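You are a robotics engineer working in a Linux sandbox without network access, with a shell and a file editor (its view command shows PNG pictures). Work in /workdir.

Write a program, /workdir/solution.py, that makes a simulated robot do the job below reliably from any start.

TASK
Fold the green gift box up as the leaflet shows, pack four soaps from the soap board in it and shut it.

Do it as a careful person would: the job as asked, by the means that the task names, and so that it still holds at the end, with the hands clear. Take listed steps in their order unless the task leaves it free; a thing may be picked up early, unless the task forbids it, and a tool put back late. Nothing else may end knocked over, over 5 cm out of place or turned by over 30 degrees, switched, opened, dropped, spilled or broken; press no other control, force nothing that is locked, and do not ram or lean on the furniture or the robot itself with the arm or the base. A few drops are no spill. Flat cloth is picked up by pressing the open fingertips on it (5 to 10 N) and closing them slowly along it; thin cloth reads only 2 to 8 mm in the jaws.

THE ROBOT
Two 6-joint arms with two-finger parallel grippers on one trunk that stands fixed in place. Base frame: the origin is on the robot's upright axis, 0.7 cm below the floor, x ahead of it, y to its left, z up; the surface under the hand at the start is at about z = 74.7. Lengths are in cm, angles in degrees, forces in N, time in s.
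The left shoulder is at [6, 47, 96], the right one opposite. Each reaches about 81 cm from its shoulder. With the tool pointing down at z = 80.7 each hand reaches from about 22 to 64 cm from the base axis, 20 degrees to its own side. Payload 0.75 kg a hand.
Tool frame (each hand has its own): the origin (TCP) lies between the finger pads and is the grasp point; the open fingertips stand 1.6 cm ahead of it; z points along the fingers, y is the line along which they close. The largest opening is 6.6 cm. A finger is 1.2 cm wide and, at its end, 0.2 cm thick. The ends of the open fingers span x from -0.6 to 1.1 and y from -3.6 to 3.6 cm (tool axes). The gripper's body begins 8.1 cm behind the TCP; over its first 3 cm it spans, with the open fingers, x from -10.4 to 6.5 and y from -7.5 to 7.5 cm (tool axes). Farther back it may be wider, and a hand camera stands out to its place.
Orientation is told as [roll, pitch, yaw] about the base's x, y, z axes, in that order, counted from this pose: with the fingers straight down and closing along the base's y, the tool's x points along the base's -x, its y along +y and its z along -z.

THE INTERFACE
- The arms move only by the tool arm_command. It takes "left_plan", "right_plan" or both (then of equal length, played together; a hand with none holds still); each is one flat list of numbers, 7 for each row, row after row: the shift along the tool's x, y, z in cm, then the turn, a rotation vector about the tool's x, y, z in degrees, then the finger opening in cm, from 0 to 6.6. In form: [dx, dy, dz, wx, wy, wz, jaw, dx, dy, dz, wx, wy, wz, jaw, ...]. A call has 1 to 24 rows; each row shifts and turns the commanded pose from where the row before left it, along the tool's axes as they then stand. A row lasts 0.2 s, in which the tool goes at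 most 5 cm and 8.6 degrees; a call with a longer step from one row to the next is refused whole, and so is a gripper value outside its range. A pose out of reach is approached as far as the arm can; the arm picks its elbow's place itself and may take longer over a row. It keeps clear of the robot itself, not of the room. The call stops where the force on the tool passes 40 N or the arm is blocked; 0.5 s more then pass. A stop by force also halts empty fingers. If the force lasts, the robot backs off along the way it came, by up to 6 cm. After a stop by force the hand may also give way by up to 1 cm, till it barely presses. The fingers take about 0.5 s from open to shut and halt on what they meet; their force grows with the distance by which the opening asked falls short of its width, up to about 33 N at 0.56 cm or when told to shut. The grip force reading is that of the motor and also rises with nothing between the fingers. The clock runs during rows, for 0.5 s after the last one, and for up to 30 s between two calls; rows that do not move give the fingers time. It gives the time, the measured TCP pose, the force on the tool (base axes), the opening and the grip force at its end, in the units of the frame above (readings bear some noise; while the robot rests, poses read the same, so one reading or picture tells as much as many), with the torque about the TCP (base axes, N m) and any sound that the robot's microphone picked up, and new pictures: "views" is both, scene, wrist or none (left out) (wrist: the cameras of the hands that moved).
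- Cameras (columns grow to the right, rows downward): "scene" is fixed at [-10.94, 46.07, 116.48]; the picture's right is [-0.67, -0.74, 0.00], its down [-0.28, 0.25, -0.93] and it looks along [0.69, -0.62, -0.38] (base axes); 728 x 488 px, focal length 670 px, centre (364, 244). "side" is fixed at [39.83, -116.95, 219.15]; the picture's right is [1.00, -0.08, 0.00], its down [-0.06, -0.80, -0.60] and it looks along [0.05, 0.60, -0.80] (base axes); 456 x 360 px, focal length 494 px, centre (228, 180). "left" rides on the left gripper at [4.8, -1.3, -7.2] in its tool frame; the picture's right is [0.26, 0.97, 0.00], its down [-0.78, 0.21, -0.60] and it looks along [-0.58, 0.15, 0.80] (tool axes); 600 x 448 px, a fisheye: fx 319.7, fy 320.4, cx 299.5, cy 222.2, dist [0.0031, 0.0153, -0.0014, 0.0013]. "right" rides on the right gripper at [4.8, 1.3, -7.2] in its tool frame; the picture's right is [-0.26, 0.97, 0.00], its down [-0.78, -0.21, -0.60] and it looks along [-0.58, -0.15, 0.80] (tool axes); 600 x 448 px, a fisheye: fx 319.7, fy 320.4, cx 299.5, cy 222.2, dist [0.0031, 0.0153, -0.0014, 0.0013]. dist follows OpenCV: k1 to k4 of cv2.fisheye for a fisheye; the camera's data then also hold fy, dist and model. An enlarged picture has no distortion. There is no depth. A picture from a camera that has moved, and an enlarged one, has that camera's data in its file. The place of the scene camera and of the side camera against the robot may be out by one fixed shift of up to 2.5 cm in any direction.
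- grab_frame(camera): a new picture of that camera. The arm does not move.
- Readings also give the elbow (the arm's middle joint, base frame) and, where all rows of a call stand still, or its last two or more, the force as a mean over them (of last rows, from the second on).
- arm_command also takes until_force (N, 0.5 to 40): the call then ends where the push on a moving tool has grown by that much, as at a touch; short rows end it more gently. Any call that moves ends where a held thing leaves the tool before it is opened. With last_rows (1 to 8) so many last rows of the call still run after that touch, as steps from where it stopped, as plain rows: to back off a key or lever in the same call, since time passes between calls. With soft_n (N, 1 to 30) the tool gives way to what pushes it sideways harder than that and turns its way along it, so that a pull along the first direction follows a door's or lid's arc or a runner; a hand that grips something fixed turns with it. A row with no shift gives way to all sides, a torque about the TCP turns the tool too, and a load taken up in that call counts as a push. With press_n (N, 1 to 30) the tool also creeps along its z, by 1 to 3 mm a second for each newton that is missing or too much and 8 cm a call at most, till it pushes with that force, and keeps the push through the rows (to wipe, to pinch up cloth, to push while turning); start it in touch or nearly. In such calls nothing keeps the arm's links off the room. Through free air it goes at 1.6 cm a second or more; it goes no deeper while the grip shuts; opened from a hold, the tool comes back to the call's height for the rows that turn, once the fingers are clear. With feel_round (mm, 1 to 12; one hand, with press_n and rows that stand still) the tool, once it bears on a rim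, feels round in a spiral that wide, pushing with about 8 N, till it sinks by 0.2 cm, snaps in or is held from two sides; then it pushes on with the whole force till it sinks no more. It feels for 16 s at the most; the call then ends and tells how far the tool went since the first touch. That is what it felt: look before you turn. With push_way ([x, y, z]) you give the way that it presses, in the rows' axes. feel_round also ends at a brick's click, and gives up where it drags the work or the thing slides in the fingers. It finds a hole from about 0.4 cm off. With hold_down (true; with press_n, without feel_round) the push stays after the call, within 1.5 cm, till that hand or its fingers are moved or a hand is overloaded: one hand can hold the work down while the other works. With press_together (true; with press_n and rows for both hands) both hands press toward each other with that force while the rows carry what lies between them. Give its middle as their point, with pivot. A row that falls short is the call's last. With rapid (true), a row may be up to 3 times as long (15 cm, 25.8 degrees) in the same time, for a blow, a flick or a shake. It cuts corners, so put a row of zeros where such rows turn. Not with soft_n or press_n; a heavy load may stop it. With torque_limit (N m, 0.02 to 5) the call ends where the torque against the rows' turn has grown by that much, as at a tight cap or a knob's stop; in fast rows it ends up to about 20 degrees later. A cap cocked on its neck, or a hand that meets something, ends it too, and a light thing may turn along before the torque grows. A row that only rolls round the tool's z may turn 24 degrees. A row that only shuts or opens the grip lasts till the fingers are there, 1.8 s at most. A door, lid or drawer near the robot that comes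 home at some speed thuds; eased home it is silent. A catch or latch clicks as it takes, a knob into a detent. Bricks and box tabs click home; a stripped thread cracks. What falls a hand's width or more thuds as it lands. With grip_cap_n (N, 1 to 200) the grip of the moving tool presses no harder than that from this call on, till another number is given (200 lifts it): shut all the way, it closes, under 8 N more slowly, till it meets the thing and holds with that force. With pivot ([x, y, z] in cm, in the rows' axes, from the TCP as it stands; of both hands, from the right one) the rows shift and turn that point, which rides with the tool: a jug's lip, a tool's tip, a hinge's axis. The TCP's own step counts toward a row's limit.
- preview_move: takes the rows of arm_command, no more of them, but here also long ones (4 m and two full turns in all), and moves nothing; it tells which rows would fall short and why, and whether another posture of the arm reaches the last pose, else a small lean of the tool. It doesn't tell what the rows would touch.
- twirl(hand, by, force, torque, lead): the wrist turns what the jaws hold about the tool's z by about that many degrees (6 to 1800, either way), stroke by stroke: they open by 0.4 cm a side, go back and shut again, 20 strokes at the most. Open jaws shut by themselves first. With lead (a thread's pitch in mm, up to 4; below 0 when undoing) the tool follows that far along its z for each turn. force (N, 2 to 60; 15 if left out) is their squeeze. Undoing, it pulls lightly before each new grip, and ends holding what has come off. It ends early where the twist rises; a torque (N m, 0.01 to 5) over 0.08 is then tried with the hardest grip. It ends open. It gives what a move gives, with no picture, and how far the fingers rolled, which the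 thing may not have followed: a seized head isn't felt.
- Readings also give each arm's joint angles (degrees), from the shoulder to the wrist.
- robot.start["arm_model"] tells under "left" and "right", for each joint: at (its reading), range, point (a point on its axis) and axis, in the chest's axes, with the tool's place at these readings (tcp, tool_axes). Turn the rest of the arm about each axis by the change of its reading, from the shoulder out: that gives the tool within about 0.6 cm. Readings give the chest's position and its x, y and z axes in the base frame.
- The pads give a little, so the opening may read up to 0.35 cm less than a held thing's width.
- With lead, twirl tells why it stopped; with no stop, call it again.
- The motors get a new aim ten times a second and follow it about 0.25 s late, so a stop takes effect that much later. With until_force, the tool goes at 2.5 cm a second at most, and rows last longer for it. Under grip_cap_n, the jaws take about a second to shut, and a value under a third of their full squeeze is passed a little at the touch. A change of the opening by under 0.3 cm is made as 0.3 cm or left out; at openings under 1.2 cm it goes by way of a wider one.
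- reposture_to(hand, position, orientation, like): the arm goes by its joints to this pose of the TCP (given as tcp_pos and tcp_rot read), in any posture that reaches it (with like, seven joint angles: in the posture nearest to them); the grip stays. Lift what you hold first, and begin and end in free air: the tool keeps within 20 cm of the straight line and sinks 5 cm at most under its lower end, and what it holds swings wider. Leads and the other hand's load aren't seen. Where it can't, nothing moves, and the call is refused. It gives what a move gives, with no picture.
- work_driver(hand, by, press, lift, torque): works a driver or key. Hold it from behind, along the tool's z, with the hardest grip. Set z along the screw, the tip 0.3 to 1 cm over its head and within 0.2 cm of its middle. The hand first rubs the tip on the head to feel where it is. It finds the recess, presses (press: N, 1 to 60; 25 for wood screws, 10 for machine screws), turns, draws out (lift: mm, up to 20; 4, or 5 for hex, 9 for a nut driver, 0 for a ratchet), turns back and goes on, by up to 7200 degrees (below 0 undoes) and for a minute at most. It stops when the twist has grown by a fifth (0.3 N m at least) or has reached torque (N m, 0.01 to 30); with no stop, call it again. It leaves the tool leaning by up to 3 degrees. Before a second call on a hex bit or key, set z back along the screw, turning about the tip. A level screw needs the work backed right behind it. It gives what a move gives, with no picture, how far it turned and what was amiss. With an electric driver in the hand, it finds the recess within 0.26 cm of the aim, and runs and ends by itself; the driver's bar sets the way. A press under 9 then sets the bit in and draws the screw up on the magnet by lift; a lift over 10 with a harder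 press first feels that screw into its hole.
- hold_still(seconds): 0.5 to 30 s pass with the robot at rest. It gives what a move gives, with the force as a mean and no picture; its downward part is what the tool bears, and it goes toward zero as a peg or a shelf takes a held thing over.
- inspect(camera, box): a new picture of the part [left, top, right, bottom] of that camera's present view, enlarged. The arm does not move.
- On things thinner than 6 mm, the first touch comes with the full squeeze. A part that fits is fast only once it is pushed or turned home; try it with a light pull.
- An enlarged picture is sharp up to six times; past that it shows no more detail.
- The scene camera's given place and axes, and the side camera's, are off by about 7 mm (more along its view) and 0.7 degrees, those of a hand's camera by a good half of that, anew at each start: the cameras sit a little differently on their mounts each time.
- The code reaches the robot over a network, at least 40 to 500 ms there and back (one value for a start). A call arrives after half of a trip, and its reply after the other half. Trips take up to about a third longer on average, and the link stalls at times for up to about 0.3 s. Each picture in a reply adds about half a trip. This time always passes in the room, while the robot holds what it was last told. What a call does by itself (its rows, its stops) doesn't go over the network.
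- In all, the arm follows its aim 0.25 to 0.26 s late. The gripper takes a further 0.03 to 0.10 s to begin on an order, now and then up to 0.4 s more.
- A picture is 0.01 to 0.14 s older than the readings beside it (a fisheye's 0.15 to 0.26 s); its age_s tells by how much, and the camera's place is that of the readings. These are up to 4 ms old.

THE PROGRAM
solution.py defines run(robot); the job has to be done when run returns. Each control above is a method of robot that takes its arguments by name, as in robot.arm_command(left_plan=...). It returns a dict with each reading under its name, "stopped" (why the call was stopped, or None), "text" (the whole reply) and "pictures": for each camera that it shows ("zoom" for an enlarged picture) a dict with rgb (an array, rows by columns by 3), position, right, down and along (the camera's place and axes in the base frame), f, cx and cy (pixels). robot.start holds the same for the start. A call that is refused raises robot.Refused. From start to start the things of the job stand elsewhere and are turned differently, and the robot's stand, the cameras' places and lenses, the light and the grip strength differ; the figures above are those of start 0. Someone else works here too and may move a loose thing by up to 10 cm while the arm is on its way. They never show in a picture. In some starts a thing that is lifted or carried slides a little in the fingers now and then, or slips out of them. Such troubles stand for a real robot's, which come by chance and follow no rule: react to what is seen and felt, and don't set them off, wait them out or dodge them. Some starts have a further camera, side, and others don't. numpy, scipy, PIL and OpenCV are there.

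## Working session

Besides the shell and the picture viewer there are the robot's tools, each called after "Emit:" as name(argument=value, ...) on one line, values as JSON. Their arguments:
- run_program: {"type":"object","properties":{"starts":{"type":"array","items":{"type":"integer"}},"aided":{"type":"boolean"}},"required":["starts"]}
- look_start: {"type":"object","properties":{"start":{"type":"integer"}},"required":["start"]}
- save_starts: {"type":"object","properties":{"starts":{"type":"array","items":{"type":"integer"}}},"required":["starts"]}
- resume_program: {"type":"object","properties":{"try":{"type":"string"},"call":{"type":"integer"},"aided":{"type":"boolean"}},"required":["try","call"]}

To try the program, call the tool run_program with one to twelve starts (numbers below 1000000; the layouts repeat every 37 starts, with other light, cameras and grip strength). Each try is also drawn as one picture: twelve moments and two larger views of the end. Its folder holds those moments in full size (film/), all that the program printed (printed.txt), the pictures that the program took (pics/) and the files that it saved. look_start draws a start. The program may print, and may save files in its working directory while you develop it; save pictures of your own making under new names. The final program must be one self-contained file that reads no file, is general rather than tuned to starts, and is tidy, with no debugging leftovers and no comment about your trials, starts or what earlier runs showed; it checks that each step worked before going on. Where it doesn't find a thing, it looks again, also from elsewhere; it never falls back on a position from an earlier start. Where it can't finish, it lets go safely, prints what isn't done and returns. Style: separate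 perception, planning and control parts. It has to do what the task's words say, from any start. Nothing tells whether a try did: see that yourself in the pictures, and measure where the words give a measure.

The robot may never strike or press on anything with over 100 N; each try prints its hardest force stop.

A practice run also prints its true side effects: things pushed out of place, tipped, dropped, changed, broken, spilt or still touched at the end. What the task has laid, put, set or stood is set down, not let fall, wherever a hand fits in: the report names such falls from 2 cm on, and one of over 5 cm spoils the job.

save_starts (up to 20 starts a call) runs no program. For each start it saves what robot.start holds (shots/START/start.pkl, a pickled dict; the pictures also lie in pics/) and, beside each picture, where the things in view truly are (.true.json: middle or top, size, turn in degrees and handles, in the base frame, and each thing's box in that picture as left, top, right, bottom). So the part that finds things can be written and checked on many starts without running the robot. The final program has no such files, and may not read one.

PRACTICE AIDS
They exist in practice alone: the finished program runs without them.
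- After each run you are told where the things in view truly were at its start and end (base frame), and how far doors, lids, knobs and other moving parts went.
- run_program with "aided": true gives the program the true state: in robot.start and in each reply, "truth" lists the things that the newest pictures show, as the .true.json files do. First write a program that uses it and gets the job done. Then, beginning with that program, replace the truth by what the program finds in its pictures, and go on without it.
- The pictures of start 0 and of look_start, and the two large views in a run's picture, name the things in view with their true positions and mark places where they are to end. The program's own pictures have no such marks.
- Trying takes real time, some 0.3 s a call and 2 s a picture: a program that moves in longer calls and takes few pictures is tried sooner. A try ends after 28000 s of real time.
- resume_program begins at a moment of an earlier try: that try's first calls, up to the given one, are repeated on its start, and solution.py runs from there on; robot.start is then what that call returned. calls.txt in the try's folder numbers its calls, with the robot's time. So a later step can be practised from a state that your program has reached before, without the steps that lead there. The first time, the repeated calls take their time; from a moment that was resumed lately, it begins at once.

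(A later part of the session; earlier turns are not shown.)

```bash
cd /workdir && cat src/10_geometry.py src/20_box.py
```

```text
import re
from collections import deque, namedtuple
from contextlib import suppress
from itertools import product

import cv2
import numpy as np
from scipy import ndimage
from scipy.spatial import ConvexHull
from scipy.spatial.transform import Rotation

# ======================================================================================
# Geometry (cm and degrees; a pose is a 4 x 4 matrix)
# ======================================================================================

EX, EY, EZ = np.eye(3)
DOWN = np.diag([-1.0, 1.0, -1.0])
HANDS = ("left", "right")
OUTWARD = {"left": 1, "right": -1}


def other_hand(hand):
    return HANDS[hand == "left"]


def sind(a):
    return np.sin(np.radians(a))


def cosd(a):
    return np.cos(np.radians(a))


def atand(y, x):
    return np.degrees(np.arctan2(y, x))


def wrap(a):
    return (a + 180.0) % 360.0 - 180.0


def length(v):
    return np.linalg.norm(v, axis=-1)


def unit(v):
    v = np.asarray(v, float)
    return v / (length(v)[..., None] + 1e-12)


def turn(vector):
    """Rotation matrix of a rotation vector."""
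    x, y, z = np.radians(vector)
    angle = (x * x + y * y + z * z) ** 0.5 + 1e-12
    k = np.array([[0, -z, y], [z, 0, -x], [-y, x, 0]]) / angle
    return np.eye(3) + np.sin(angle) * k + (1 - np.cos(angle)) * k @ k


def turn_vector(rotation):
    return Rotation.from_matrix(rotation).as_rotvec(degrees=True)


def pose(rotation=None, place=(0, 0, 0)):
    T = np.eye(4)
    if rotation is not None:
        T[:3, :3] = rotation
    T[:3, 3] = place
    return T


def shift(x=0.0, y=0.0, z=0.0):
    return pose(None, (x, y, z))


def flat_pose(x, y, yaw, z=0.0):
    return pose(turn(EZ * yaw), (x, y, z))


def yaw_of(T):
    return atand(T[1, 0], T[0, 0])


def about(point, vector):
    """The rigid motion that turns by a rotation vector about a point."""
    R = turn(vector)
    return pose(R, np.asarray(point) - R @ point)


def inverse(T):
    return pose(T[:3, :3].T, -T[:3, :3].T @ T[:3, 3])


def apply(T, points):
    return np.asarray(points, float) @ T[:3, :3].T + T[:3, 3]


def apply_each(poses, points):
    return points @ np.swapaxes(poses[..., :3, :3], -1, -2) + poses[..., None, :3, 3]


def blend(A, B, t):
    R = A[:3, :3] @ turn(turn_vector(A[:3, :3].T @ B[:3, :3]) * t)
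    return pose(R, A[:3, 3] * (1 - t) + B[:3, 3] * t)


def separation(A, B):
    """Distance and angle between two poses."""
    cosine = (np.trace(A[:3, :3].T @ B[:3, :3]) - 1) / 2
    return length(A[:3, 3] - B[:3, 3]), np.degrees(np.arccos(np.clip(cosine, -1, 1)))


class Kinematics:
    """One six-joint arm. Joint angles are counted as for the right arm."""

    JOINTS = [0, 1, 3, 4, 5, 6]

    def __init__(self, start, hand):
        model = start["arm_model"][hand]
        points = np.array(model["point"])
        self.sign = np.array([1, 1, 1, 1, 1, 1] if hand == "right" else [-1, 1, 1, -1, 1, -1])
        self.limits = np.sort(np.array(model["range"])[self.JOINTS] * self.sign[:, None])
        self.shoulder = points[1] + np.round(start["chest position"], 1)
        upper = points[3] - points[1]
        self.upper = length(upper)
        self.fore = length(points[5] - points[3])
        self.hand = length(points[5] - model["tcp"])
        heading = model["at"][0] * self.sign[0]
        self.crook = atand(upper @ turn(EZ * heading)[:, 0], upper[2]) - model["at"][1]

    def links(self, q):
        """Tool pose, elbow, wrist and the six joint axes."""
        waist = turn(EZ * q[0])
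        lean = q[1] + self.crook
        elbow = self.shoulder + waist @ [sind(lean), 0, cosd(lean)] * self.upper
        fore = waist @ turn(EY * (q[1] + q[2]))
        wrist = elbow + fore[:, 2] * self.fore
        rolled = fore @ turn(EZ * q[3])
        tool = rolled @ turn(EY * q[4]) @ turn(EZ * q[5])
        axes = np.array([EZ, waist[:, 1], waist[:, 1], fore[:, 2], rolled[:, 1], tool[:, 2]])
        return pose(tool, wrist + tool[:, 2] * self.hand), elbow, wrist, axes

    def forward(self, q):
        return self.links(q)[0]

    def skeleton(self, q):
        """Points along the upper arm and the forearm, down to the gripper's body."""
        T, elbow, wrist, _ = self.links(q)
        joints = [self.shoulder - 15 * EZ, self.shoulder, elbow, wrist, apply(T, -15 * EZ)]
        return np.linspace(joints[:-1], joints[1:], 12).reshape(-1, 3)

    def jacobian(self, q):
        """Shift of the TCP and turn of the tool for one degree of each joint."""
        T, elbow, wrist, axes = self.links(q)
        centres = np.array([self.shoulder, self.shoulder, elbow, wrist, wrist, wrist])
        return np.c_[np.radians(np.cross(axes, T[:3, 3] - centres)), axes].T

    def postures(self, poses):
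        """Joint angles, with the wrist bent downward, and the reach to spare for any number of poses."""
        d = poses[..., :3, 3] - poses[..., :3, 2] * self.hand - self.shoulder
        cosine = (length(d) ** 2 - self.upper ** 2 - self.fore ** 2) / (2 * self.upper * self.fore)
        bend = np.degrees(np.arccos(np.clip(cosine, -1, 1)))
        lean = atand(length(d[..., :2]), d[..., 2]) - atand(self.fore * sind(bend), self.upper + self.fore * cosd(bend))
        heading = atand(d[..., 1], d[..., 0])
        x, y, z = np.moveaxis(poses[..., :3, :3], (-2, -1), (0, 1))
        x, y = x * cosd(heading) + y * sind(heading), y * cosd(heading) - x * sind(heading)
        x, z = x * cosd(lean + bend) - z * sind(lean + bend), x * sind(lean + bend) + z * cosd(lean + bend)
        wrist = atand(y[2], x[2]), atand(np.hypot(x[2], y[2]), z[2]), atand(z[1], -z[0])
        q = np.stack([heading, lean - self.crook, bend + self.crook, *wrist], -1)
        return q, self.upper + self.fore - length(d)

    def solve(self, T):
        return self.postures(T)[0]


class Solid:
    """A convex body, given by its corners."""

    def __init__(self, corners):
        self.corners = np.array(list(corners), float)
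        self.planes = np.unique(np.round(ConvexHull(self.corners).equations, 3), axis=0)

    def distance(self, points):
        return (np.tensordot(self.planes[:, :3], points, (1, -1)).T + self.planes[:, 3]).T.max(0)


# ======================================================================================
# The gift box: panels and creases, as they lie in the flat blank
# ======================================================================================
# The box's frame is in the middle of its floor: x runs along the front wall, y towards it.

CARD = 0.3
SIDE_X, EAR_Y, FRONT_Y, WALL = 9.65, 7.82, 8.15, 5.52
INNER_Y, WING_X, FLAP_Y = 14.33, 9.15, -29.0
SOAP = np.array([6.8, 4.4, 2.0])


class Panel:
    """A convex piece of card, hinged to its parent. Its cut edge is an open polyline."""

    def __init__(self, name, parent, pivot, outward, corners, cuts=None):
        self.name, self.parent = name, parent
        self.pivot, self.outward = np.r_[pivot, 0.0], np.r_[outward, 0.0]
        self.axis = np.cross(self.outward, EZ)
        self.corners = np.array(corners, float)
        self.middle = self.corners.mean(0)
        self.normals = self._normals(self.corners, np.roll(self.corners, -1, 0))
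        self.bounds = (self.normals * self.corners).sum(1)
        self.cuts = [np.array(c, float) for c in ([corners] if cuts is None else cuts)]

    def _normals(self, starts, ends):
        normals = unit(ends - starts)[:, ::-1] * [1, -1]
        return normals * np.sign(((starts - self.middle) * normals).sum())

    def outside(self, points):
        """How far points of the panel's plane lie outside its outline."""
        return (points[..., :2] @ self.normals.T - self.bounds).max(-1)

    def rim(self, step):
        """Points along the cut edges and the crease, with their outward directions."""
        points, normals = [], []
        for line in self.cuts + ([self.corners[[-1, 0]]] if self.parent else []):
            for a, b, normal in zip(line, line[1:], self._normals(line[:-1], line[1:])):
                count = int(length(b - a) / step - 0.5)
                points += list(np.linspace(a, b, count + 2)[1:-1])
                normals += [normal] * count
        return np.reshape(points, (-1, 2)), np.reshape(normals, (-1, 2))

    def outline(self, step):
        """Points all round the panel."""
        sides = zip(self.corners, np.roll(self.corners, -1, 0))
        points = np.vstack([np.linspace(a, b, int(length(b - a) / step) + 1, endpoint=False) for a, b in sides])
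        return np.c_[points, np.zeros(len(points))]

    def surface(self, step):
        """Points spread over the panel."""
        low, high = self.corners.min(0) + 0.25, self.corners.max(0) - 0.25
        axes = [np.linspace(a, b, int((b - a) / step + 1.7)) for a, b in zip(low, high)]
        points = np.stack(np.meshgrid(*axes, [0.0]), -1).reshape(-1, 3)
        return points[self.outside(points) < 0.1]


def make_panels():
    def strip(name, parent, y0, y1, half):
        corners = [(half, y0), (half, y1), (-half, y1), (-half, y0)]
        return Panel(name, parent, (0, y0), (0, np.sign(y1 - y0)), corners, [corners[:2], corners[2:]])

    def mirrored(half):
        return half + [(-x, y) for x, y in half[::-1]]

    top = FRONT_Y + WALL
    inner = [(9.36, INNER_Y), (9.08, 19.68)]
    tabs = [(6.95, 19.68), (6.95, 19.98), (3.8, 19.98), (3.8, 19.68)]
    panels = [
        Panel("floor", None, (0, 0), (0, 1), mirrored([(SIDE_X, -FRONT_Y), (SIDE_X, FRONT_Y)]), []),
        strip("front", "floor", FRONT_Y, top, 9.8),
        strip("top", "front", top, INNER_Y, 9.4),
        Panel("inner", "top", (0, INNER_Y), (0, 1), mirrored(inner), [mirrored(inner + tabs)]),
        strip("back", "floor", -FRONT_Y, -top, 9.6),
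        Panel("lid", "back", (0, -top), (0, -1), mirrored([(WING_X, -top), (WING_X, FLAP_Y)]), []),
        Panel("flap", "lid", (0, FLAP_Y), (0, -1), mirrored([(8.62, FLAP_Y), (7.48, -33.5)]))]
    side = np.array([(SIDE_X, -7.85), (15.11, -7.85), (15.11, 7.85), (SIDE_X, 7.85)])
    ear = np.array([(9.97, EAR_Y), (9.97, 13.82), (13.91, 13.82), (14.92, 11.82), (14.92, EAR_Y)])
    wing = np.array([(WING_X, -14.3), (9.9, -14.42), (10.9, -14.95), (11.86, -16.0), (12.88, -17.6),
                     (13.79, -19.45), (13.79, -26.4), (WING_X, -28.2)])
    for s in (-1, 1):
        panels.append(Panel(("side", s), "floor", (s * SIDE_X, 0), (s, 0), side * [s, 1]))
        panels.append(Panel(("wing", s), "lid", (s * WING_X, -22.9), (s, 0), wing * [s, 1]))
        panels += [Panel(("ear", s, t), ("side", s), (s * 12.45, t * EAR_Y), (0, t), ear * [s, t]) for t in (-1, 1)]
    return {p.name: p for p in panels}


PANELS = make_panels()
CREASES = [name for name in PANELS if name != "floor"]


def lineage(name):
    """The creases between the floor and a panel."""
    return [] if name == "floor" else [name] + lineage(PANELS[name].parent)


class Box:
    """Where the box is and how far each crease is folded."""

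    def __init__(self, frame, folds=None):
        self.frame = frame
        self.folds = {**dict.fromkeys(CREASES, 0.0), **(folds or {})}
        self.poses = {"floor": frame}
        for name in CREASES:
            p = PANELS[name]
            self.poses[name] = self.poses[p.parent] @ about(p.pivot, p.axis * self.folds[name])

    def folded(self, folds):
        return Box(self.frame, {**self.folds, **folds})

    def placed(self, frame):
        return Box(frame, self.folds)

    def surface(self, step):
        return np.vstack([apply(T, PANELS[name].surface(step)) for name, T in self.poses.items()])

    def outlines(self, step):
        return np.vstack([apply(T, PANELS[name].outline(step)) for name, T in self.poses.items()])

    def hides(self, points, eye):
        """Which points the card hides from an eye."""
        hidden = np.zeros(len(points), bool)
        for name, T in self.poses.items():
            local, viewer = apply(inverse(T), points), apply(inverse(T), eye)
            share = local[:, 2] / (local[:, 2] - viewer[2] + 1e-9)
            crossing = local + share[:, None] * (viewer - local)
            hidden |= (share > 0) & (share < 1) & (PANELS[name].outside(crossing) < 0.15)
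        return hidden
```

```bash
cd /workdir && cat src/45_strokes.py src/48_plans.py
```

```text
# ======================================================================================
# Planning: strokes (each gives the phases of one hand's motion, in the box's frame)
# ======================================================================================

CARRY = 7.5


def ahead(v, z, u=0.0):
    return np.array([u, v, z])


def pin(box, point, force, lean, heading, spin):
    """Hold the card down with the shut fingers."""
    R = leaning([cosd(heading), sind(heading), 0], lean) @ turn(EZ * (heading + spin)) @ DOWN
    on = touch(R, np.add(point, EZ * 0.25))
    return [Phase([raised(on, 9), raised(on, 1.5)], touching=False),
            Phase([on, touch(R, np.add(point, EZ * 0.25), force=-EZ * force)]),
            Phase([on, withdrawn(raised(on, 1), 10)])]


def lift(box, name, top, flip, lean, along=0.0):
    """Bend a panel up with one hand: one fingertip pins the card inside the crease, the other raises the edge.

    Card springs back, so it takes three strokes: two that pinch the edge and one that
    pushes the face, and this one goes on to the angle top and stays there for a while.
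    The hand turns upright before it leaves, which frees a fingertip that has dug in.
    """
    panel, angle = PANELS[name], box.folds[name]
    width = ((panel.corners - panel.pivot[:2]) @ panel.outward[:2]).max()
    span = width * cosd(angle)
    roomy = max(WIDE - 0.8 - span, (WIDE - span) / 2)
    inset = min(roomy + 0.5 * (angle > 55), 0.45 if name == "inner" else width - 0.6)
    start, force, cap = (-2.4, 20, 13) if angle < 5 else (-1, 16 if angle < 25 else 12, 9)
    level = turn(panel.outward * lean) @ upright(flip * panel.outward)
    grip_height = width * sind(angle - start) - inset * sind(start)

    def slope(tilt):
        return np.degrees(np.arcsin(min(1, (grip_height + inset * sind(tilt)) / width)))

    def gap(tilt):
        return min(WIDE, width * cosd(slope(tilt)) + inset * cosd(tilt))

    def way(tilt, jaw=WIDE, height=0.0, push=0.0, squeeze=0.0, inside=inset):
        point = panel.pivot + panel.axis * along - panel.outward * inside + EZ * (0.1 + height + 0.6 * abs(sind(lean)))
        return touch(turn(panel.axis * tilt) @ level, point, -flip, min(WIDE, jaw), -EZ * push, squeeze)

    end = max([8] + [tilt for tilt in range(45) if tilt + slope(tilt) <= top])
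    if angle > 40:
        start = 1
    entry, tilts = min(inset, roomy - 0.5 * (angle > 25)), np.linspace(start, end, 8)
    phases = [Phase([way(start, height=8, inside=entry), way(start, height=max(1.2, grip_height - 1.5), inside=entry),
                     way(start, height=0.9)], touching=False),
              Phase([way(start), way(start, push=force)])]
    if angle > 40:
        phases += [Phase([way(t, gap(t) + 0.2, push=force) for t in tilts], grip=8)]
    else:
        phases += [Phase([way(start, gap(start), push=force, squeeze=s) for s in (0, 0.8)], grip=cap),
                   Phase([way(t, gap(t), push=force, squeeze=1) for t in tilts[1:]])]
    if top > 135 and slope(end) > 48:
        left = 180 - min(top, 132 + np.degrees(np.arcsin(0.7 * inset / width)))
        jaw = (inset * sind(left) - CARD / 2) / sind(end + left)
        phases += [Phase([way(end, jaw + more, push=8) for more in (0.8, 0, 0)], 0.3, 20, pause=7)]
    else:
        phases += [Phase([way(end, gap(end) + 0.4, push=5)], 0.2)]
    return phases + [Phase([way(end, phases[-1].ways[-1].jaw, push=1), way(end, push=1)], 0.25),
                     Phase([way(t, push=3) for t in np.linspace(end, 8, 5)], 1),
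                     Phase([way(8, height=1), way(5, height=8)], touching=False)]


def swing_ear(box, name, flip, lean):
    """Take an ear by its faces from above, bend it far in, wait, and bring it back square."""
    _, s, t = name
    start, side = box.folds[name], box.folds["side", s]

    def way(angle, jaw=0.0):
        def ear_pose(ahead_by):
            return box.folded({name: angle, ("side", s): max(side, min(88, side + ahead_by + (angle - start) / 3))}).poses[name]
        grasp = np.c_[np.cross(flip * EZ, -s * EX), flip * EZ, -s * EX]
        R = ear_pose(14)[:3, :3] @ turn(EZ * lean * s * t) @ grasp
        return touch(R, apply(ear_pose(0), [s * 12.6, t * 11.3, 0]), 0, jaw)

    loose = way(91, 2.5)
    return [Phase([withdrawn(way(start, 4), 8), way(start, 4)], touching=False),
            Phase([way(start)], grip=15),
            Phase([way(a) for a in np.linspace(start, 152, 20)], pause=7),
            Phase([way(a) for a in np.linspace(152, 91, 9)]),
            Phase([loose]),
            Phase([withdrawn(loose, 8)], touching=False)]


def roll_front(box, u, flip, ease):
    """Raise the front wall by its bent inner wall, then turn the inner wall over with the upper finger."""
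    def way(v, z, jaw=0.0, force=(0, 0, 0), lean=42):
        return touch(leaning(EY, lean) @ upright(flip * EY), ahead(v, z, u), -flip, jaw, force)

    def over(angle):
        v, z = 8.75 - 3.7 * sind(angle), 6.1 + 3.7 * cosd(angle)
        return way(v, z, (8.4 + 0.11 * z - v) / (cosd(42) + 0.11 * sind(42)), -EZ * min(10, (angle - 60) / 3))

    edge = FRONT_Y + WALL + 6.3 * cosd(box.folds["inner"]) + 1
    arc = zip(np.linspace(7.4, 8.2, 12), np.linspace(8, 108, 12), np.clip(np.arange(12) - 4, 0, 4.6))
    rising = [way(FRONT_Y + r * cosd(e), r * sind(e), jaw, 4 * ahead(-sind(e), cosd(e)), 42 - ease * max(0, 1 - e / 50))
              for r, e, jaw in arc]
    approach = [way(edge + 1, 8, lean=42 - ease), way(edge, 1, lean=42 - ease)]
    if box.folds["front"] > 30:
        approach, rising = [moved(shift(0, 8, height), over(60)) for height in (5, -2)], [moved(shift(0, 4, -1), over(60))]
    end = Way(*over(115)[:2])
    clear = moved(shift(0, 0.4, 3.5), end._replace(jaw=end.jaw + 0.6))
    return [Phase(approach, touching=False),
            Phase(rising, 1),
            Phase([over(a) for a in (60, 70, 80, 90, 100, 110, 120, 120)], 0.25),
            Phase([end, clear, withdrawn(clear, 5)], 1)]


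def squeeze_front(box, u, flip, lean):
    """Straddle the half-turned inner wall and the front wall, and bring them together."""
    R = leaning(EX * u, lean) @ upright(flip * EY)

    def way(angle, force=None, more=0.0):
        v = np.interp(angle, [120, 180], [8.3, 7.3]) - 3.8 * sind(angle)
        outer = np.interp(angle, [120, 160], [8.8, 8.4])
        push = 5 + 14 * sind(angle) if force is None else force
        return touch(R, ahead(v, 6 + 3.8 * cosd(angle), u), -flip, outer - v + more, -EZ * push)

    near, loose = way(110, 0, 1.2), way(180, 0)._replace(jaw=5)
    return [Phase([raised(near, 7), raised(near, 1.5)], touching=False),
            Phase([near, way(115, 6, 0.3), way(125, 12), way(125, 12)], 0.4, 40),
            Phase([way(a) for a in (132, 140, 148, 156, 164, 172, 180, 180)], 0.3),
            Phase([way(180, 0), loose, loose, raised(loose, 9)])]


def press_ridge(box, u, flip, lean, force):
    """Press on the ridge of the front wall with the back of a finger."""
    R = leaning(EY, lean) @ upright(flip * EY)
    tip = ahead(7.6, 6.2, u) - 1.3 * ahead(sind(lean + 27), cosd(lean + 27))
    on = touch(R, tip)
    return [Phase([withdrawn(raised(on, 4), 4), raised(on, 1.5)], touching=False),
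            Phase([on, touch(R, tip, force=-EZ * force)]),
            Phase([on, raised(on, 1.5), withdrawn(raised(on, 2), 7)])]


def raise_back(box, s, flip, lean):
    """Lift the lid by one of its wings, which starts the back wall's crease."""
    def way(angle, jaw=0.0, force=0.0):
        R = leaning(EY, 0.6 * angle - 15 - lean) @ leaning(-s * EX, 14) @ upright(flip * EX)
        point = apply(box.folded({"back": angle}).poses["lid"], [s * (WING_X - 0.4), -22.3, 2.4])
        return touch(R, point, 0, jaw, force * ahead(sind(angle - 20), cosd(angle - 20)))

    start, loose = box.folds["back"], way(32, 4.5)
    return [Phase([withdrawn(way(start, 5), 7), way(start, 5)], touching=False),
            Phase([way(start)], grip=7),
            Phase([way(a, force=4) for a in np.linspace(start, 56, 10)], 1.5, pause=3),
            Phase([way(a) for a in np.linspace(56, 32, 4)]),
            Phase([loose]),
            Phase([withdrawn(loose, 8)], touching=False)]


def behind_lid(box, back, lid, radius, distance):
    return apply(box.folded({"back": back, "lid": lid}).poses["lid"], [0, -FRONT_Y - WALL - radius, -distance])


def push_lid(box, states, spin):
    """Push the lid from behind through these angles of back wall and lid; the last ones let it come back."""
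    def way(back, lid, distance=0.35):
        R = leaning(-EY, np.interp(back + lid, [90, 170], [45, 20])) @ turn(EZ * spin) @ DOWN
        return touch(R, behind_lid(box, back, lid, 13, distance))

    now = box.folds["back"], box.folds["lid"]
    peak = int(np.argmax(np.sum(states, 1)))
    before = moved(shift(y=-6 if sum(now) < 30 else -4), way(*now, 2.35))
    after = moved(shift(y=-3), way(*states[-1], 2.35))
    return [Phase([raised(before, 9), before], touching=False),
            Phase([way(*now)] + [way(*state) for state in states[:peak + 1] if sum(state) > sum(now)], 1.2, pause=4),
            Phase([way(*state) for state in states[peak + 1:]] + [after], 1.5)]


def cup_lid(box, flip):
    """Hold the lid half shut with one finger while the other backs the back wall, then follow it down."""
    def way(back, lid, distance=0.2, force=8.0):
        tip = behind_lid(box, back, lid, 4.5, distance)
        _, v, z = tip - ahead(-8.35, 4.2)
        lean = 45 if lid < 50 else min(45, atand(z, v))
        push = force * (back > 80) * ahead(sind(back + lid), cosd(back + lid))
        return touch(leaning(-EY, lean) @ upright(flip * EY), tip, flip, 5.4 if lid < 57 else v / cosd(lean), push)

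    back, lid = min(box.folds["back"], 70), min(box.folds["lid"], 45)
    before, end = way(back, lid, 2.2), way(90, 90, force=0)
    return [Phase([moved(shift(0, -4, 4), before), before], touching=False),
            Phase([way(back, lid), way(70, lid + 4), way(89, lid + 6), way(89, 50), way(89, 58), way(89, 58)], 0.8),
            Phase([way(89, a) for a in (62, 67, 73, 73)], 0.5),
            Phase([way(89, 82), way(90, 90), way(90, 90)], 0.5),
            Phase([end, moved(shift(0, -3, 9), end)])]


def tuck_flap(box, flip, lean):
    """Bend the flap of the half-shut lid in and lead it behind the inner wall."""
    R = leaning(EY, 45 + lean) @ upright(flip * EX)

    def way(v, z):
        return touch(R, ahead(v, z), 0, 3)

    def on_flap(lid, flap, distance=0.4, force=7.0):
        pose_of_flap = box.folded({"back": 89, "lid": lid, "flap": flap}).poses["flap"]
        return touch(R, apply(pose_of_flap, [0, FLAP_Y - 2.8, -distance]), 0, 3, force * ahead(-1, -0.3))

    lid, flap = np.clip(box.folds["lid"], 56, 66), min(box.folds["flap"], 100)
    return [Phase([way(15, 14), on_flap(lid, flap, 4, 0), on_flap(lid, flap, 1.8, 0)], touching=False),
            Phase([on_flap(lid, flap, force=0)] + [on_flap(lid, a) for a in (*np.linspace(flap, 104, 6)[1:], 104)], 0.4),
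            Phase([on_flap(a, 104) for a in (68, 72, 76, 76)], 0.4),
            Phase([way(9, 7.2), way(14, 12)], 1)]


def grasp(soap, flip, lean):
    """Take a soap across its middle. Played backwards, this sets it down."""
    R = turn(EY * lean) @ upright(flip * EY)
    held, wide = (touch(R, EZ * (0.6 + 0.6 * abs(sind(lean))), 0, jaw) for jaw in (0, soap.size[1] + 1.6))
    return [Phase([raised(wide, CARRY), raised(wide, 2.5)], touching=False),
            Phase([wide], 1),
            Phase([held], grip=12),
            Phase([raised(held, CARRY)], 1.5)]


def set_down(box, slot, flip, lean):
    phases = grasp(Soap(slot, SOAP), flip, lean)
    return placed_phases(box.frame @ slot, phases)


def dragging(hold, motions):
    """Waypoints that take a hold along these motions, pulling against the friction that its own push makes."""
    ways = [moved(motion, hold) for motion in motions]
    if not hold.wrench.any():
        return [raised(way, 0.25) for way in ways] + ways[-1:]
    pull = np.r_[unit(ways[-1].pose[:3, 3] - hold.pose[:3, 3]) * -0.35 * hold.wrench[2], 0, 0, 0]
    return [way._replace(wrench=way.wrench + pull) for way in ways + ways[-1:]] + ways[-1:] * 2


def drag_wall(box, name, along, flip, lean):
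    """Take a standing wall by its faces."""
    panel, T = PANELS[name], box.poses[name]
    R = T[:3, :3] @ turn(EZ * lean) @ turn(panel.axis * -90) @ upright(flip * panel.outward)
    held = touch(R, apply(T, panel.pivot + panel.axis * along + panel.outward * 3.3))
    loose = held._replace(jaw=4)
    return [Phase([withdrawn(loose, 8), loose], touching=False),
            Phase([held], grip=12),
            Phase([loose]),
            Phase([withdrawn(loose, 8)], touching=False)]


# ======================================================================================
# Planning: the ways in which each step can be done
# ======================================================================================

ROLLED = {"front": 90, "top": 20, "inner": 95}
SPRUNG = {"front": 52, "top": 32, "inner": 72}
LOCKED = {"front": 90, "top": 90, "inner": 90, **{c: 89 for s in (1, -1) for c in (("side", s), ("ear", s, 1))}}
HALF_SHUT = {"back": 89, "lid": 61}
SHUT = dict.fromkeys(CREASES, 90)
SLOTS = [shift(u, v, CARD / 2) for v in (-3.3, 2.5) for u in (4.1, -4.1)]


def pinning(hand, box, points, force, later=(), leans=(15, 32, 50)):
    headings = [OUTWARD[hand] * heading for heading in (100, 70, 130, 40, 160)]
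    return Part(hand, pin, box, later, point=[(*point, 0)[:3] for point in points], force=force, lean=list(leans),
                heading=headings, spin=[180, 90, 270, 0])


def drag_plans(box):
    """Ways to slide the box, each with the most that it can turn it."""
    walls = [name for name in (("side", 1), ("side", -1), "front") if box.folds[name] > 70]
    if walls:
        for hand in HANDS:
            yield Plan(Part(hand, drag_wall, box, name=walls, along=[0, -3, 3], flip=FLIPS, lean=[0, -20, 20, -40, 40]),
                       supported=False), 180
    yield Plan(pinning("right", box, [(0, -3), (4, 0), (-4, -4)], 8), supported=False), 3
    if box.folds["inner"] < 5:
        yield Plan(pinning("left", box, [(0, 17)], 8), pinning("right", box, [(0, -3), (0, -20)], 8), supported=False), 180


def bend_plans(box, name, top):
    along = [0, -3, 3] if name[0] == "side" else [0]
    return [Plan(Part(hand, lift, box, name=name, top=top, flip=FLIPS, lean=[0, -12, 12, -25, 25], along=along))
            for hand in HANDS]


def ear_plans(box, name):
    later = [{name: 80}, {name: 150}]
    return [Plan(pinning(other_hand(hand), box, points, 12, later),
                 Part(hand, swing_ear, box, name=name, flip=FLIPS, lean=[0, -15, 15, -30, 30]))
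            for hand, points in (("right", [(-5 * name[1], 17), (-5 * name[1], 11)]), ("left", [(-4 * name[1], -20)]))]


def front_plans(box):
    rolled, locked = box.folded(ROLLED), box.folded(LOCKED)
    return [Plan(pinning("right", box, [(2 * s, -4)], 22, leans=(5, 15, 28)),
                 Part("left", roll_front, box, None, u=-6.5 * s, flip=FLIPS, ease=[0, 15, 30]),
                 Part("right", squeeze_front, rolled, u=6.5 * s, flip=FLIPS, lean=[0, 12, 24]),
                 Part("left", press_ridge, locked, u=-6 * s, flip=FLIPS, lean=[50, 58], force=22))
            for s in (1, -1)]


def raise_plans(box):
    return [Plan(pinning("left", box, [(-4, 0), (4, 0)], 20, [{"back": 56}], (10, 20, 30)),
                 Part("right", raise_back, box, s=[1, -1], flip=FLIPS, lean=[0, -12, 12, 24]))]


def back_plans(box):
    states = ((25, 2), (40, 4), (55, 6), (70, 8), (89, 10), (70, 6), (48, 2))
    return [Plan(pinning("left", box, [(-4, 0), (4, 0)], 20, [{"back": 89, "lid": 10}], (20, 30, 40)),
                 Part("right", push_lid, box, None, states=states, spin=[0, 90, 180, 270]))]


def packing_plans(box):
    return [Plan(*[Part("right", set_down, box, None, slot=slot, flip=FLIPS, lean=[0, -12, 12]) for slot in SLOTS])]


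def sort_soaps(soaps, box):
    """The slots that are still free, and the soaps that are not in one, the nearest first."""
    def fills(soap, slot):
        corners = apply(inverse(box.frame), soap.corners())
        inside = (np.abs(corners[:, :2] - [0, -0.6]) < [8.7, 7.4]).all() and corners[:, 2].max() < WALL - 0.5
        return inside and (np.abs(corners - slot[:3, 3])[:, :2] < SOAP[:2] / 2 + 1.2).all()

    loose = [soap for soap in soaps if not any(fills(soap, slot) for slot in SLOTS)]
    return ([slot for slot in SLOTS if not any(fills(soap, slot) for soap in soaps)],
            sorted(loose, key=lambda soap: separation(soap.frame, box.frame)[0]))


def lid_plans(box):
    states = (60, 4), (75, 8), (89, 12), (89, 28), (89, 44), (89, 58), (89, 40), (70, 30), (50, 25)
    later = [{"back": 89, "lid": lid} for lid in (30, 45, 62)]
    return [Plan(Part("left", press_ridge, box, later, u=[0, -4, 4], flip=FLIPS, lean=[50, 58], force=16),
                 Part("right", push_lid, box, None, states=states, spin=[0, 90, 180, 270]),
                 Part("right", cup_lid, box.folded({"back": 45, "lid": 24}), None, flip=FLIPS),
                 Part("left", tuck_flap, box.folded(HALF_SHUT), None, flip=FLIPS, lean=[0, 10, -10]),
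                 pinning("left", box.folded(SHUT), [(0, 5.5, WALL)], 15, leans=(30, 45)))]
```

```bash
cd /workdir && cat src/50_arm.py src/60_driver.py src/65_cell.py
```

```text
# ======================================================================================
# Control: the arms
# ======================================================================================

MOST_ROWS = 24


class Arm:
    """Turns true tool poses into rows, allowing for encoder offsets, sag and friction.

    A joint trails its command by a fixed play against its last motion. A Kalman filter
    learns that play, the sag and the error of the assumed commanded pose from free moves.
    """

    PLAY = np.array([0.2, 1.15, 0.3, 0.13, 0.32, 0.25])
    SAG = np.array([0.0, 0.55, 0.3, 0.0, 0.0, 0.0])
    STIFFNESS = np.array([2.5, 7.0, 4.5, 1.2, 2.0, 0.6])
    NOISE = np.array([0.07, 0.17, 0.17, 0.12, 0.17, 0.2])

    def __init__(self, start, hand):
        self.hand = hand
        self.kin = Kinematics(start, hand)
        self.offset = np.zeros(6)
        self.read(start)
        self.aim = self.joints.copy()
        self.jaw = float(np.clip(self.gap, 0, WIDE))
        self.heading, self.wrench = np.zeros(6), np.zeros(6)
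        self.commanded = self.kin.forward(self.joints - self.SAG)
        self.anchor = self.commanded[:3, 3].copy()
        self.trail = deque(maxlen=MOST_ROWS)
        self.state = np.r_[np.zeros(6), self.PLAY, self.SAG]
        self.spread = np.diag(np.r_[[0.2] * 6, self.PLAY * 0.25, 0.05, 0.3, 0.2, 0.1, 0.1, 0.1] ** 2)

    def read(self, reply):
        name = self.hand + "_"
        R = Rotation.from_euler("xyz", reply[name + "tcp_rot"], degrees=True).as_matrix() @ DOWN
        self.reading = pose(R, reply[name + "tcp_pos"])
        q = np.array(reply[name + "joint angles"])[Kinematics.JOINTS] * self.kin.sign
        J = self.kin.jacobian(q)[:3]
        miss = self.reading[:3, 3] - self.kin.forward(q)[:3, 3]
        self.joints = q + J.T @ np.linalg.solve(J @ J.T + 0.01 * np.eye(3), miss)
        self.gap = reply[name + "finger_gap"]
        self.force = np.array(reply[name + "wrist_force"])

    @property
    def pose(self):
        """Where the tool truly is."""
        return self.kin.forward(self.joints + self.offset)

    @property
    def way(self):
        """The waypoint that the tool was last sent to."""
        return Way(self.kin.forward(self.aim + self.offset), self.jaw, self.wrench)

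    def _lag_model(self, q):
        arm = self.kin.forward(q)[:3, 3] - self.anchor
        carry = np.eye(6)
        carry[:3, 3:] = np.radians(np.cross(np.eye(3), arm)).T
        J = self.kin.jacobian(q)
        to_joints = np.linalg.solve(J.T @ J + 1e-3 * np.eye(6), J.T)
        return np.c_[to_joints @ carry, -np.diag(self.heading), np.eye(6)]

    def row(self, way):
        """The row that truly brings the tool to a waypoint, pushing with its wrench (N, N cm)."""
        q, wrench = self.kin.solve(way.pose) - self.offset, way.wrench
        J = self.kin.jacobian(q)
        strain = (np.degrees(wrench[:3] @ J[:3]) + wrench[3:] @ J[3:]) / 100 / self.STIFFNESS
        self.heading = np.clip(self.heading + (q - self.aim) / 0.12, -1, 1)
        self.heading = np.clip(self.heading + 2 * strain / (0.25 + 0.25 * self.PLAY), -1, 1)
        self.aim, self.jaw, self.wrench = q, float(np.clip(way.jaw, 0, WIDE)), wrench
        step = inverse(self.commanded) @ self.kin.forward(q + strain - self._lag_model(q) @ self.state)
        move, spin = step[:3, 3], turn_vector(step[:3, :3])
        move = move * min(1, 4.95 / (length(move) + 1e-9))
        spin = spin * min(1, 8.55 / (length(spin) + 1e-9))
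        self.commanded = self.commanded @ pose(turn(spin), move)
        self.trail.append((self.commanded, self.aim, self.heading, self.jaw, self.wrench))
        return [float(x) for x in (*move, *spin, self.jaw)]

    def learn(self):
        """Update the lag model after a move that ended in free air."""
        H = self._lag_model(self.aim)
        noise = self.NOISE + self.PLAY * (1 - np.abs(self.heading))
        self.spread += np.diag(np.r_[[0] * 12, self.NOISE * 0.15] ** 2)
        expected = H @ self.spread @ H.T + np.diag(noise ** 2)
        gain, most = self.spread @ H.T @ np.linalg.inv(expected), 3.5 * np.sqrt(np.diag(expected))
        self.state += gain @ np.clip(self.joints - self.aim, -most, most)
        self.spread -= gain @ H @ self.spread

    def fall_short(self, dropped):
        """Note that a row fell a little short and that so many after it were dropped."""
        self.commanded, self.aim, self.heading, self.jaw, self.wrench = self.trail[-1 - dropped]
        self.spread[:6, :6] += np.eye(6)

    def resynchronise(self):
        """After a stop the commanded pose is known only roughly: start from the readings."""
        self.aim = self.joints.copy()
        self.heading, self.wrench = np.zeros(6), np.zeros(6)
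        self.state[:6] = 0
        self.commanded = self.kin.forward(self.joints - self.state[12:])
        self.anchor = self.commanded[:3, 3].copy()
        self.spread[:6, :] = self.spread[:, :6] = 0
        self.spread[:6, :6] = 4 * np.eye(6)


class Upset(Exception):
    """A motion or a look did not go as planned."""


class Driver:
    """Sends waypoints to the robot and keeps its readings."""

    def __init__(self, robot):
        self.robot = robot
        self.arms = {hand: Arm(robot.start, hand) for hand in HANDS}
        self.cameras = {name: Camera(picture, self.arms.get(name)) for name, picture in robot.start["pictures"].items()}
        self.clicks, self.carrying = 0, False

    def _note(self, reply):
        for arm in self.arms.values():
            arm.read(reply)
        self.clicks += sum(line.count("click") for line in reply["text"].splitlines() if line.startswith("heard"))
        return reply

    def view(self, name):
        view = View(self.cameras[name], self.robot.grab_frame(camera=name)["pictures"][name])
        view.blot(PLATFORM, 2.5)
        for hand in set(HANDS) - {name}:
            arm = self.arms[hand]
            view.blot(arm.kin.skeleton(arm.joints), 6)
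            view.blot(hand_skin(Way(arm.pose, arm.gap)), 0.8)
        return view

    def wait(self, seconds):
        self._note(self.robot.hold_still(seconds=seconds))

    def _send(self, rows, grip):
        """Send rows to one hand or both, and tell how many of them were played.

        A stop slackens both arms. Card that gives way in the fingers causes one, too; then the work goes on.
        """
        order = {hand + "_plan": [x for row in rows[hand] for x in row] for hand in rows}
        holds = {hand: [arm.way] * 2 for hand, arm in self.arms.items() if hand not in rows and arm.wrench.any()}
        reply = self._note(self.robot.arm_command(**order, **({"grip_cap_n": grip} if grip else {})))
        text, count = reply["text"], max(map(len, rows.values()))
        last = re.search(r"stopped in row (\d+)|row (\d+): the arm would meet", text)
        played = min(count, int(last[1] or last[2])) if last else count
        for hand, arm in self.arms.items():
            if reply["stopped"]:
                arm.resynchronise()
            elif "out of reach" in text and hand in rows:
                arm.fall_short(count - played)
        shortfall = max(map(float, re.findall(r"short by ([\d.]+) cm", text)), default=0)
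        if shortfall > 1.5 or reply["stopped"] and "left the tool" not in text:
            raise Upset("the arm was stopped")
        if reply["stopped"] and self.carrying:
            raise Upset("the soap has slipped out")
        if reply["stopped"] and holds:
            self.follow(holds)
        return played

    def set_jaw(self, hand, jaw, grip=None):
        """Move the fingers alone, and wait until they are there."""
        self.arms[hand].jaw = float(jaw)
        self._send({hand: [[0, 0, 0, 0, 0, 0, float(jaw)]]}, grip)

    def follow(self, paths, step=2.5, grip=None):
        """Take one hand or both through equally many waypoints."""
        samples, last = [], [self.arms[hand].way for hand in paths]
        for ways in zip(*paths.values()):
            count = int(max(max(np.divide(separation(a.pose, b.pose), [step, 8])) for a, b in zip(last, ways))) + 1
            samples += [[between(a, b, k / count) for a, b in zip(last, ways)] for k in range(1, count + 1)]
            last = ways
        while samples:
            rows = {hand: [self.arms[hand].row(ways[k]) for ways in samples[:MOST_ROWS]] for k, hand in enumerate(paths)}
            samples = samples[max(1, self._send(rows, grip)):]

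    def move(self, hand, ways, step=2.5, grip=None, touching=True):
        self.follow({hand: ways if touching else ways + ways[-1:] * 2}, step, grip)
        if not touching:
            self.arms[hand].learn()

    def play(self, hand, phases):
        for phase in phases:
            if len(phase.ways) == 1 and max(separation(self.arms[hand].way.pose, phase.ways[0].pose)) < 0.01:
                self.set_jaw(hand, phase.ways[0].jaw, phase.grip)
            else:
                self.move(hand, phase.ways, phase.step, phase.grip, phase.touching)
            if phase.pause:
                self.wait(phase.pause)

    def bear_down(self, hand, force):
        """Raise a hand's push until it reads this force, unless it sinks in."""
        arm = self.arms[hand]
        for _ in range(4):
            way, missing = arm.way, force - arm.force[2]
            if missing < 2 or not 0 < -way.wrench[2] < 55 or arm.pose[2, 3] < way.pose[2, 3] - 1.3:
                break
            self.move(hand, [way._replace(wrench=way.wrench * (1 - min(missing + 2, 12) / way.wrench[2]))] * 2)

    def back_off(self, hand):
        """Stop pushing, loosen the fingers and leave along the tool's axis."""
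        arm, self.carrying = self.arms[hand], False
        for _ in range(3):
            loose = Way(shift(z=0.5 + 2 * abs(arm.pose[2, 1])) @ arm.pose, min(WIDE, arm.gap + 4) if arm.gap > 0.1 else 1.5)
            with suppress(Upset):
                self.move(hand, [Way(arm.pose, min(WIDE, arm.gap)), loose, loose], 0.2)
                self.move(hand, [withdrawn(raised(loose, 2), 7)], 1.5, touching=False)
                return


# ======================================================================================
# Control: looking, getting about and bringing the box within reach
# ======================================================================================

class GiveUp(Exception):
    """The job cannot be finished."""


class Moved(Upset):
    """The box has been found elsewhere than the plan had it."""


OVERHEAD = 106
OVERVIEWS = [(32, 40, 30), (32, 30, 0), (30, 28, -70), (34, 12, -20), (28, 12, 80)]


def overhead(hand, x=30, y=46, yaw=0):
    s = OUTWARD[hand]
    return Way(pose(turn(EZ * s * yaw) @ DOWN, (x, s * y, OVERHEAD)), WIDE)


class Cell:
    """The robot, with what it knows of the table and the box."""

    def __init__(self, robot):
        self.driver = Driver(robot)
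        self.arms = self.driver.arms
        self.fixed = [name for name in self.driver.cameras if name not in HANDS]
        self.box = self.room = self.planner = None
        self.unsure, self.fast = {}, ()
        self.engaged = []

    def view_from(self, hand, ways):
        self.driver.move(hand, ways, 4, touching=False)
        return self.driver.view(hand)

    def overview(self):
        """Views of the whole table, from both hands high above it and from the fixed cameras."""
        views = []
        for hand in HANDS:
            views += [self.view_from(hand, [overhead(hand, *place)]) for place in OVERVIEWS]
            self.driver.move(hand, [overhead(hand)], 4, touching=False)
        return views + [self.driver.view(name) for name in self.fixed]

    def views_of(self, targets, *wishes):
        """Views of some points from all round, by both hands."""
        views = []
        for hand in HANDS:
            for T in self.planner.vantages(hand, self.driver.cameras[hand].mount, targets, *wishes):
                views.append(self.view_from(hand, self.route(hand, Way(T, WIDE))))
            self.park(hand)
        return views

    def chart(self, views):
        table, (top, heights) = self.box.frame[2, 3] - CARD / 2, map_table(views, self.box)
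        for soap in find_soaps(views, Room(table, top, heights), self.box):
            heights = with_soap(heights, soap)
        self.room = Room(table, top, heights)
        self.planner = Planner(self.room, {hand: arm.kin for hand, arm in self.arms.items()})

    def survey(self):
        """Find the blank, calibrate cameras and arms on it and map the table."""
        for hand in sorted(HANDS, key=lambda hand: -abs(self.arms[hand].pose[1, 3])):
            x, y, _ = self.arms[hand].pose[:3, 3]
            self.driver.move(hand, [overhead(hand, min(x, 34), y * OUTWARD[hand]), overhead(hand)], 4, touching=False)
        views = self.views = self.overview()
        self.box = find_blank(views, (45, 0, 74.5), 45)
        if self.box is None:
            raise Upset("no blank in sight")
        self.chart(views)
        views += self.views_of(apply(self.box.frame, list(product((-8, 0, 8), (-24, -12, 0, 12), (0,)))), (15, 33), 9, 10)
        views += [self.driver.view(name) for name in self.fixed]
        blank = find_blank(views, self.box.frame[:3, 3], 12)
        if blank is None or sum(disagrees(view, blank) for view in views) > 1:
            raise Upset("the blank has been moved")
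        self.box = blank
        self.chart(views)
        for camera in self.driver.cameras.values():
            camera.settle()

    def route(self, hand, goal):
        other = self.arms[other_hand(hand)]
        things = np.vstack([self.box.surface(1.5), hand_skin(other.way), thickened(other.kin.skeleton(other.joints), 5)])
        return self.planner.route(hand, self.arms[hand].way, goal, things)

    def travel(self, hand, goal):
        self.driver.move(hand, self.route(hand, goal), 4, touching=False)

    def park(self, hand):
        if hand not in self.engaged and separation(self.arms[hand].pose, overhead(hand).pose)[0] > 3:
            self.travel(hand, overhead(hand))

    def expect(self, crease, likely, low, high):
        """Note the angles at which a crease may be found at the next look."""
        self.box = self.box.folded({crease: likely})
        self.unsure[crease] = low, high

    def look(self, *hands, more=()):
        """Find the box again, by the fixed cameras and those of these hands."""
        box = track_box([*more, *map(self.driver.view, (*self.fixed, *hands))], self.box, self.unsure, self.fast)
        if box is None:
            raise Upset("the box is not as expected")
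        self.box, self.unsure = box, {}

    def look_around(self):
        self.look(more=self.views_of(self.box.surface(6), (24, 36), 20, 3))

    def look_for_soaps(self):
        self.let_go()
        views = self.overview() + self.views_of(apply(self.box.frame, [EZ]), (22, 30), 16, 2, 0.93)
        self.look(more=views[-2:])
        return find_soaps(views, self.room, self.box)

    def see_soap(self, hand, soap):
        """A soap as a hand's camera finds it from close above."""
        soap, share = fit_soap(soap_votes_beside([self.driver.view(hand)], self.box), soap)
        if share < 0.8:
            raise Upset("a soap is not where it should be")
        return soap

    def let_go(self):
        while self.engaged:
            self.driver.back_off(self.engaged.pop())
        for hand in sorted(HANDS, key=lambda hand: -self.arms[hand].pose[2, 3]):
            with suppress(Upset):
                self.park(hand)

    def recover(self):
        """Let go of everything and find the box anew."""
        for attempt in range(4):
            self.let_go()
            if attempt:
                self.unsure = {**{c: (max(0, a - 45), a + 30) for c, a in self.box.folds.items() if a > 4}, **self.unsure}
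            with suppress(Upset):
                return self.look_around()
        raise GiveUp("the box cannot be made out")

    def phases(self, move):
        return placed_phases(self.box.frame, move.stroke(self.box.placed(np.eye(4)), **move.choice))

    def begin(self, move):
        """Bring a hand to a stroke's start, look again from there and give the stroke's phases."""
        self.park(other_hand(move.hand))
        start, before = self.phases(move)[0].ways[0], self.box.frame
        self.travel(move.hand, start)
        self.look(move.hand)
        if np.dot(separation(before, self.box.frame), [1, 0.25]) > 2.5:
            raise Moved
        self.engaged.append(move.hand)
        return self.phases(move)

    def finish(self, hand, phases):
        """Play the last phases of a stroke."""
        self.driver.play(hand, phases)
        self.engaged.remove(hand)

    def prepare(self, plans):
        """The moves of the best of the plans; the box is first slid to where one of them fits."""
        for attempt in range(7):
            value, moves = self.planner.choose(plans, self.box.frame)
            if value > 1 - attempt / 7:
                return moves
            best, path = self.planner.station(plans, self.box)
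            if best < value + 0.3 or len(path) < 2 or not self.slide(path):
                break
        value, moves = self.planner.choose(plans, self.box.frame)
        if value <= 0:
            raise GiveUp("the hands have no room")
        return moves

    def slide(self, path):
        """Slide the box along the start of a path, if the hands can."""
        moves, frames = self.planner.leg(self.box, path, drag_plans(self.box))
        if not moves:
            return False
        endings = {}
        for move in moves:
            phases = self.begin(move)
            self.driver.play(move.hand, phases[:2])
            endings[move.hand] = phases[2:]
        motions = [frame @ inverse(frames[0]) for frame in frames]
        self.driver.follow({hand: dragging(self.arms[hand].way, motions) for hand in endings}, 0.8)
        self.box = self.box.placed(motions[-1] @ self.box.frame)
        for hand, phases in endings.items():
            self.finish(hand, placed_phases(motions[-1], phases))
        self.look(*endings)
        return True
```

Emit:
resume_program(try="066_start12", call=435, aided=true)

```text
start 12: the program ran to its end; ended at 2843 s after 942 calls; force stops 0; side effects: none; picture: runs/073_start12/film.png
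truly, at the start (base frame, cm): green gift box middle [42.4, -22.9, 74.9], turned -178.0 degrees; soap middle [56.6, 24.9, 76.6], turned 139.0 degrees; green gift box inside top [42.4, -23.1, 75.1], turned -178.0 degrees; soap middle [52.0, 18.8, 76.6], turned 134.0 degrees; soap middle [46.2, 13.8, 76.6], turned 138.0 degrees; soap middle [41.7, 7.7, 76.6], turned 135.0 degrees; green gift box right front ear middle [29.7, -12.5, 74.9], turned to -0.0 degrees (shut 90.0, open 0.0); green gift box front wall middle [42.1, -12.0, 74.9], turned to -0.0 degrees (shut 90.0, open 0.0); green gift box right side middle [30.0, -23.2, 74.9], turned to 0.0 degrees (shut 90.0, open 0.0); green gift box wall top middle [42.0, -8.9, 74.9], turned to -0.0 degrees (shut 90.0, open 0.0); green gift box inner wall middle [41.9, -5.8, 74.9], turned to -0.0 degrees (shut 90.0, open 0.0); green gift box right back ear middle [30.3, -34.0, 74.9], turned to 0.0 degrees (shut 90.0, open 0.0); green gift box left front ear middle [54.5, -11.8, 74.9], turned to -0.0 degrees (shut 90.0, open 0.0); green gift box back wall middle [42.7, -33.8, 74.9], turned to -0.0 degrees (shut 90.0, open 0.0); green gift box left side middle [54.8, -22.6, 74.9], turned to 0.0 degrees (shut 90.0, open 0.0); green gift box left back ear middle [55.1, -33.3, 74.9], turned to 0.0 degrees (shut 90.0, open 0.0)
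truly, at the end (base frame, cm): green gift box middle [33.0, -6.4, 74.9], turned 179.0 degrees; soap middle [37.1, -8.3, 76.1], turned -1.0 degrees; green gift box inside top [33.0, -6.5, 75.1], turned 179.0 degrees; soap middle [28.8, -9.6, 76.1], turned -1.0 degrees; soap middle [56.6, 25.1, 76.6], turned 139.0 degrees; soap middle [52.0, 19.0, 76.6], turned 134.0 degrees; green gift box lid flap middle [32.5, -30.6, 90.3], turned to 52.1 degrees (shut 90.0, open 0.0); green gift box lid middle [32.6, -24.8, 83.2], turned to 0.0 degrees (shut 90.0, open 0.0); green gift box right lid wing middle [23.7, -23.5, 85.0], turned to 97.5 degrees (shut 90.0, open 0.0); green gift box left lid wing middle [41.6, -23.9, 85.0], turned to 96.5 degrees (shut 90.0, open 0.0); green gift box back wall middle [32.8, -16.7, 76.6], turned to 38.9 degrees (shut 90.0, open 0.0); green gift box right back ear middle [26.1, -14.2, 77.7], turned to 86.0 degrees (shut 90.0, open 0.0); green gift box left back ear middle [39.6, -14.6, 77.7], turned to 85.8 degrees (shut 90.0, open 0.0)
truly, parts that move: green gift box right front ear turns from 90 (shut) to 0 (open) degrees: -0 at the start, -0 to 90.7 on the way, 89.6 at the end; green gift box front wall turns from 90 (shut) to 0 (open) degrees: -0 at the start, -0.1 to 90.5 on the way, 89.5 at the end; green gift box right side turns from 90 (shut) to 0 (open) degrees: 0 at the start, 0 to 89 on the way, 88.9 at the end; green gift box wall top turns from 90 (shut) to 0 (open) degrees: -0 at the start, -0 to 85.9 on the way, 83.9 at the end; green gift box inner wall turns from 90 (shut) to 0 (open) degrees: -0 at the start, -0 to 124.4 on the way, 95.3 at the end; green gift box right back ear turns from 90 (shut) to 0 (open) degrees: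 0 at the start, 0 to 87.9 on the way, 86 at the end; green gift box left front ear turns from 90 (shut) to 0 (open) degrees: -0 at the start, -0 to 90.8 on the way, 89.6 at the end; green gift box back wall turns from 90 (shut) to 0 (open) degrees: -0 at the start, -3 to 89.5 on the way, 38.9 at the end
```

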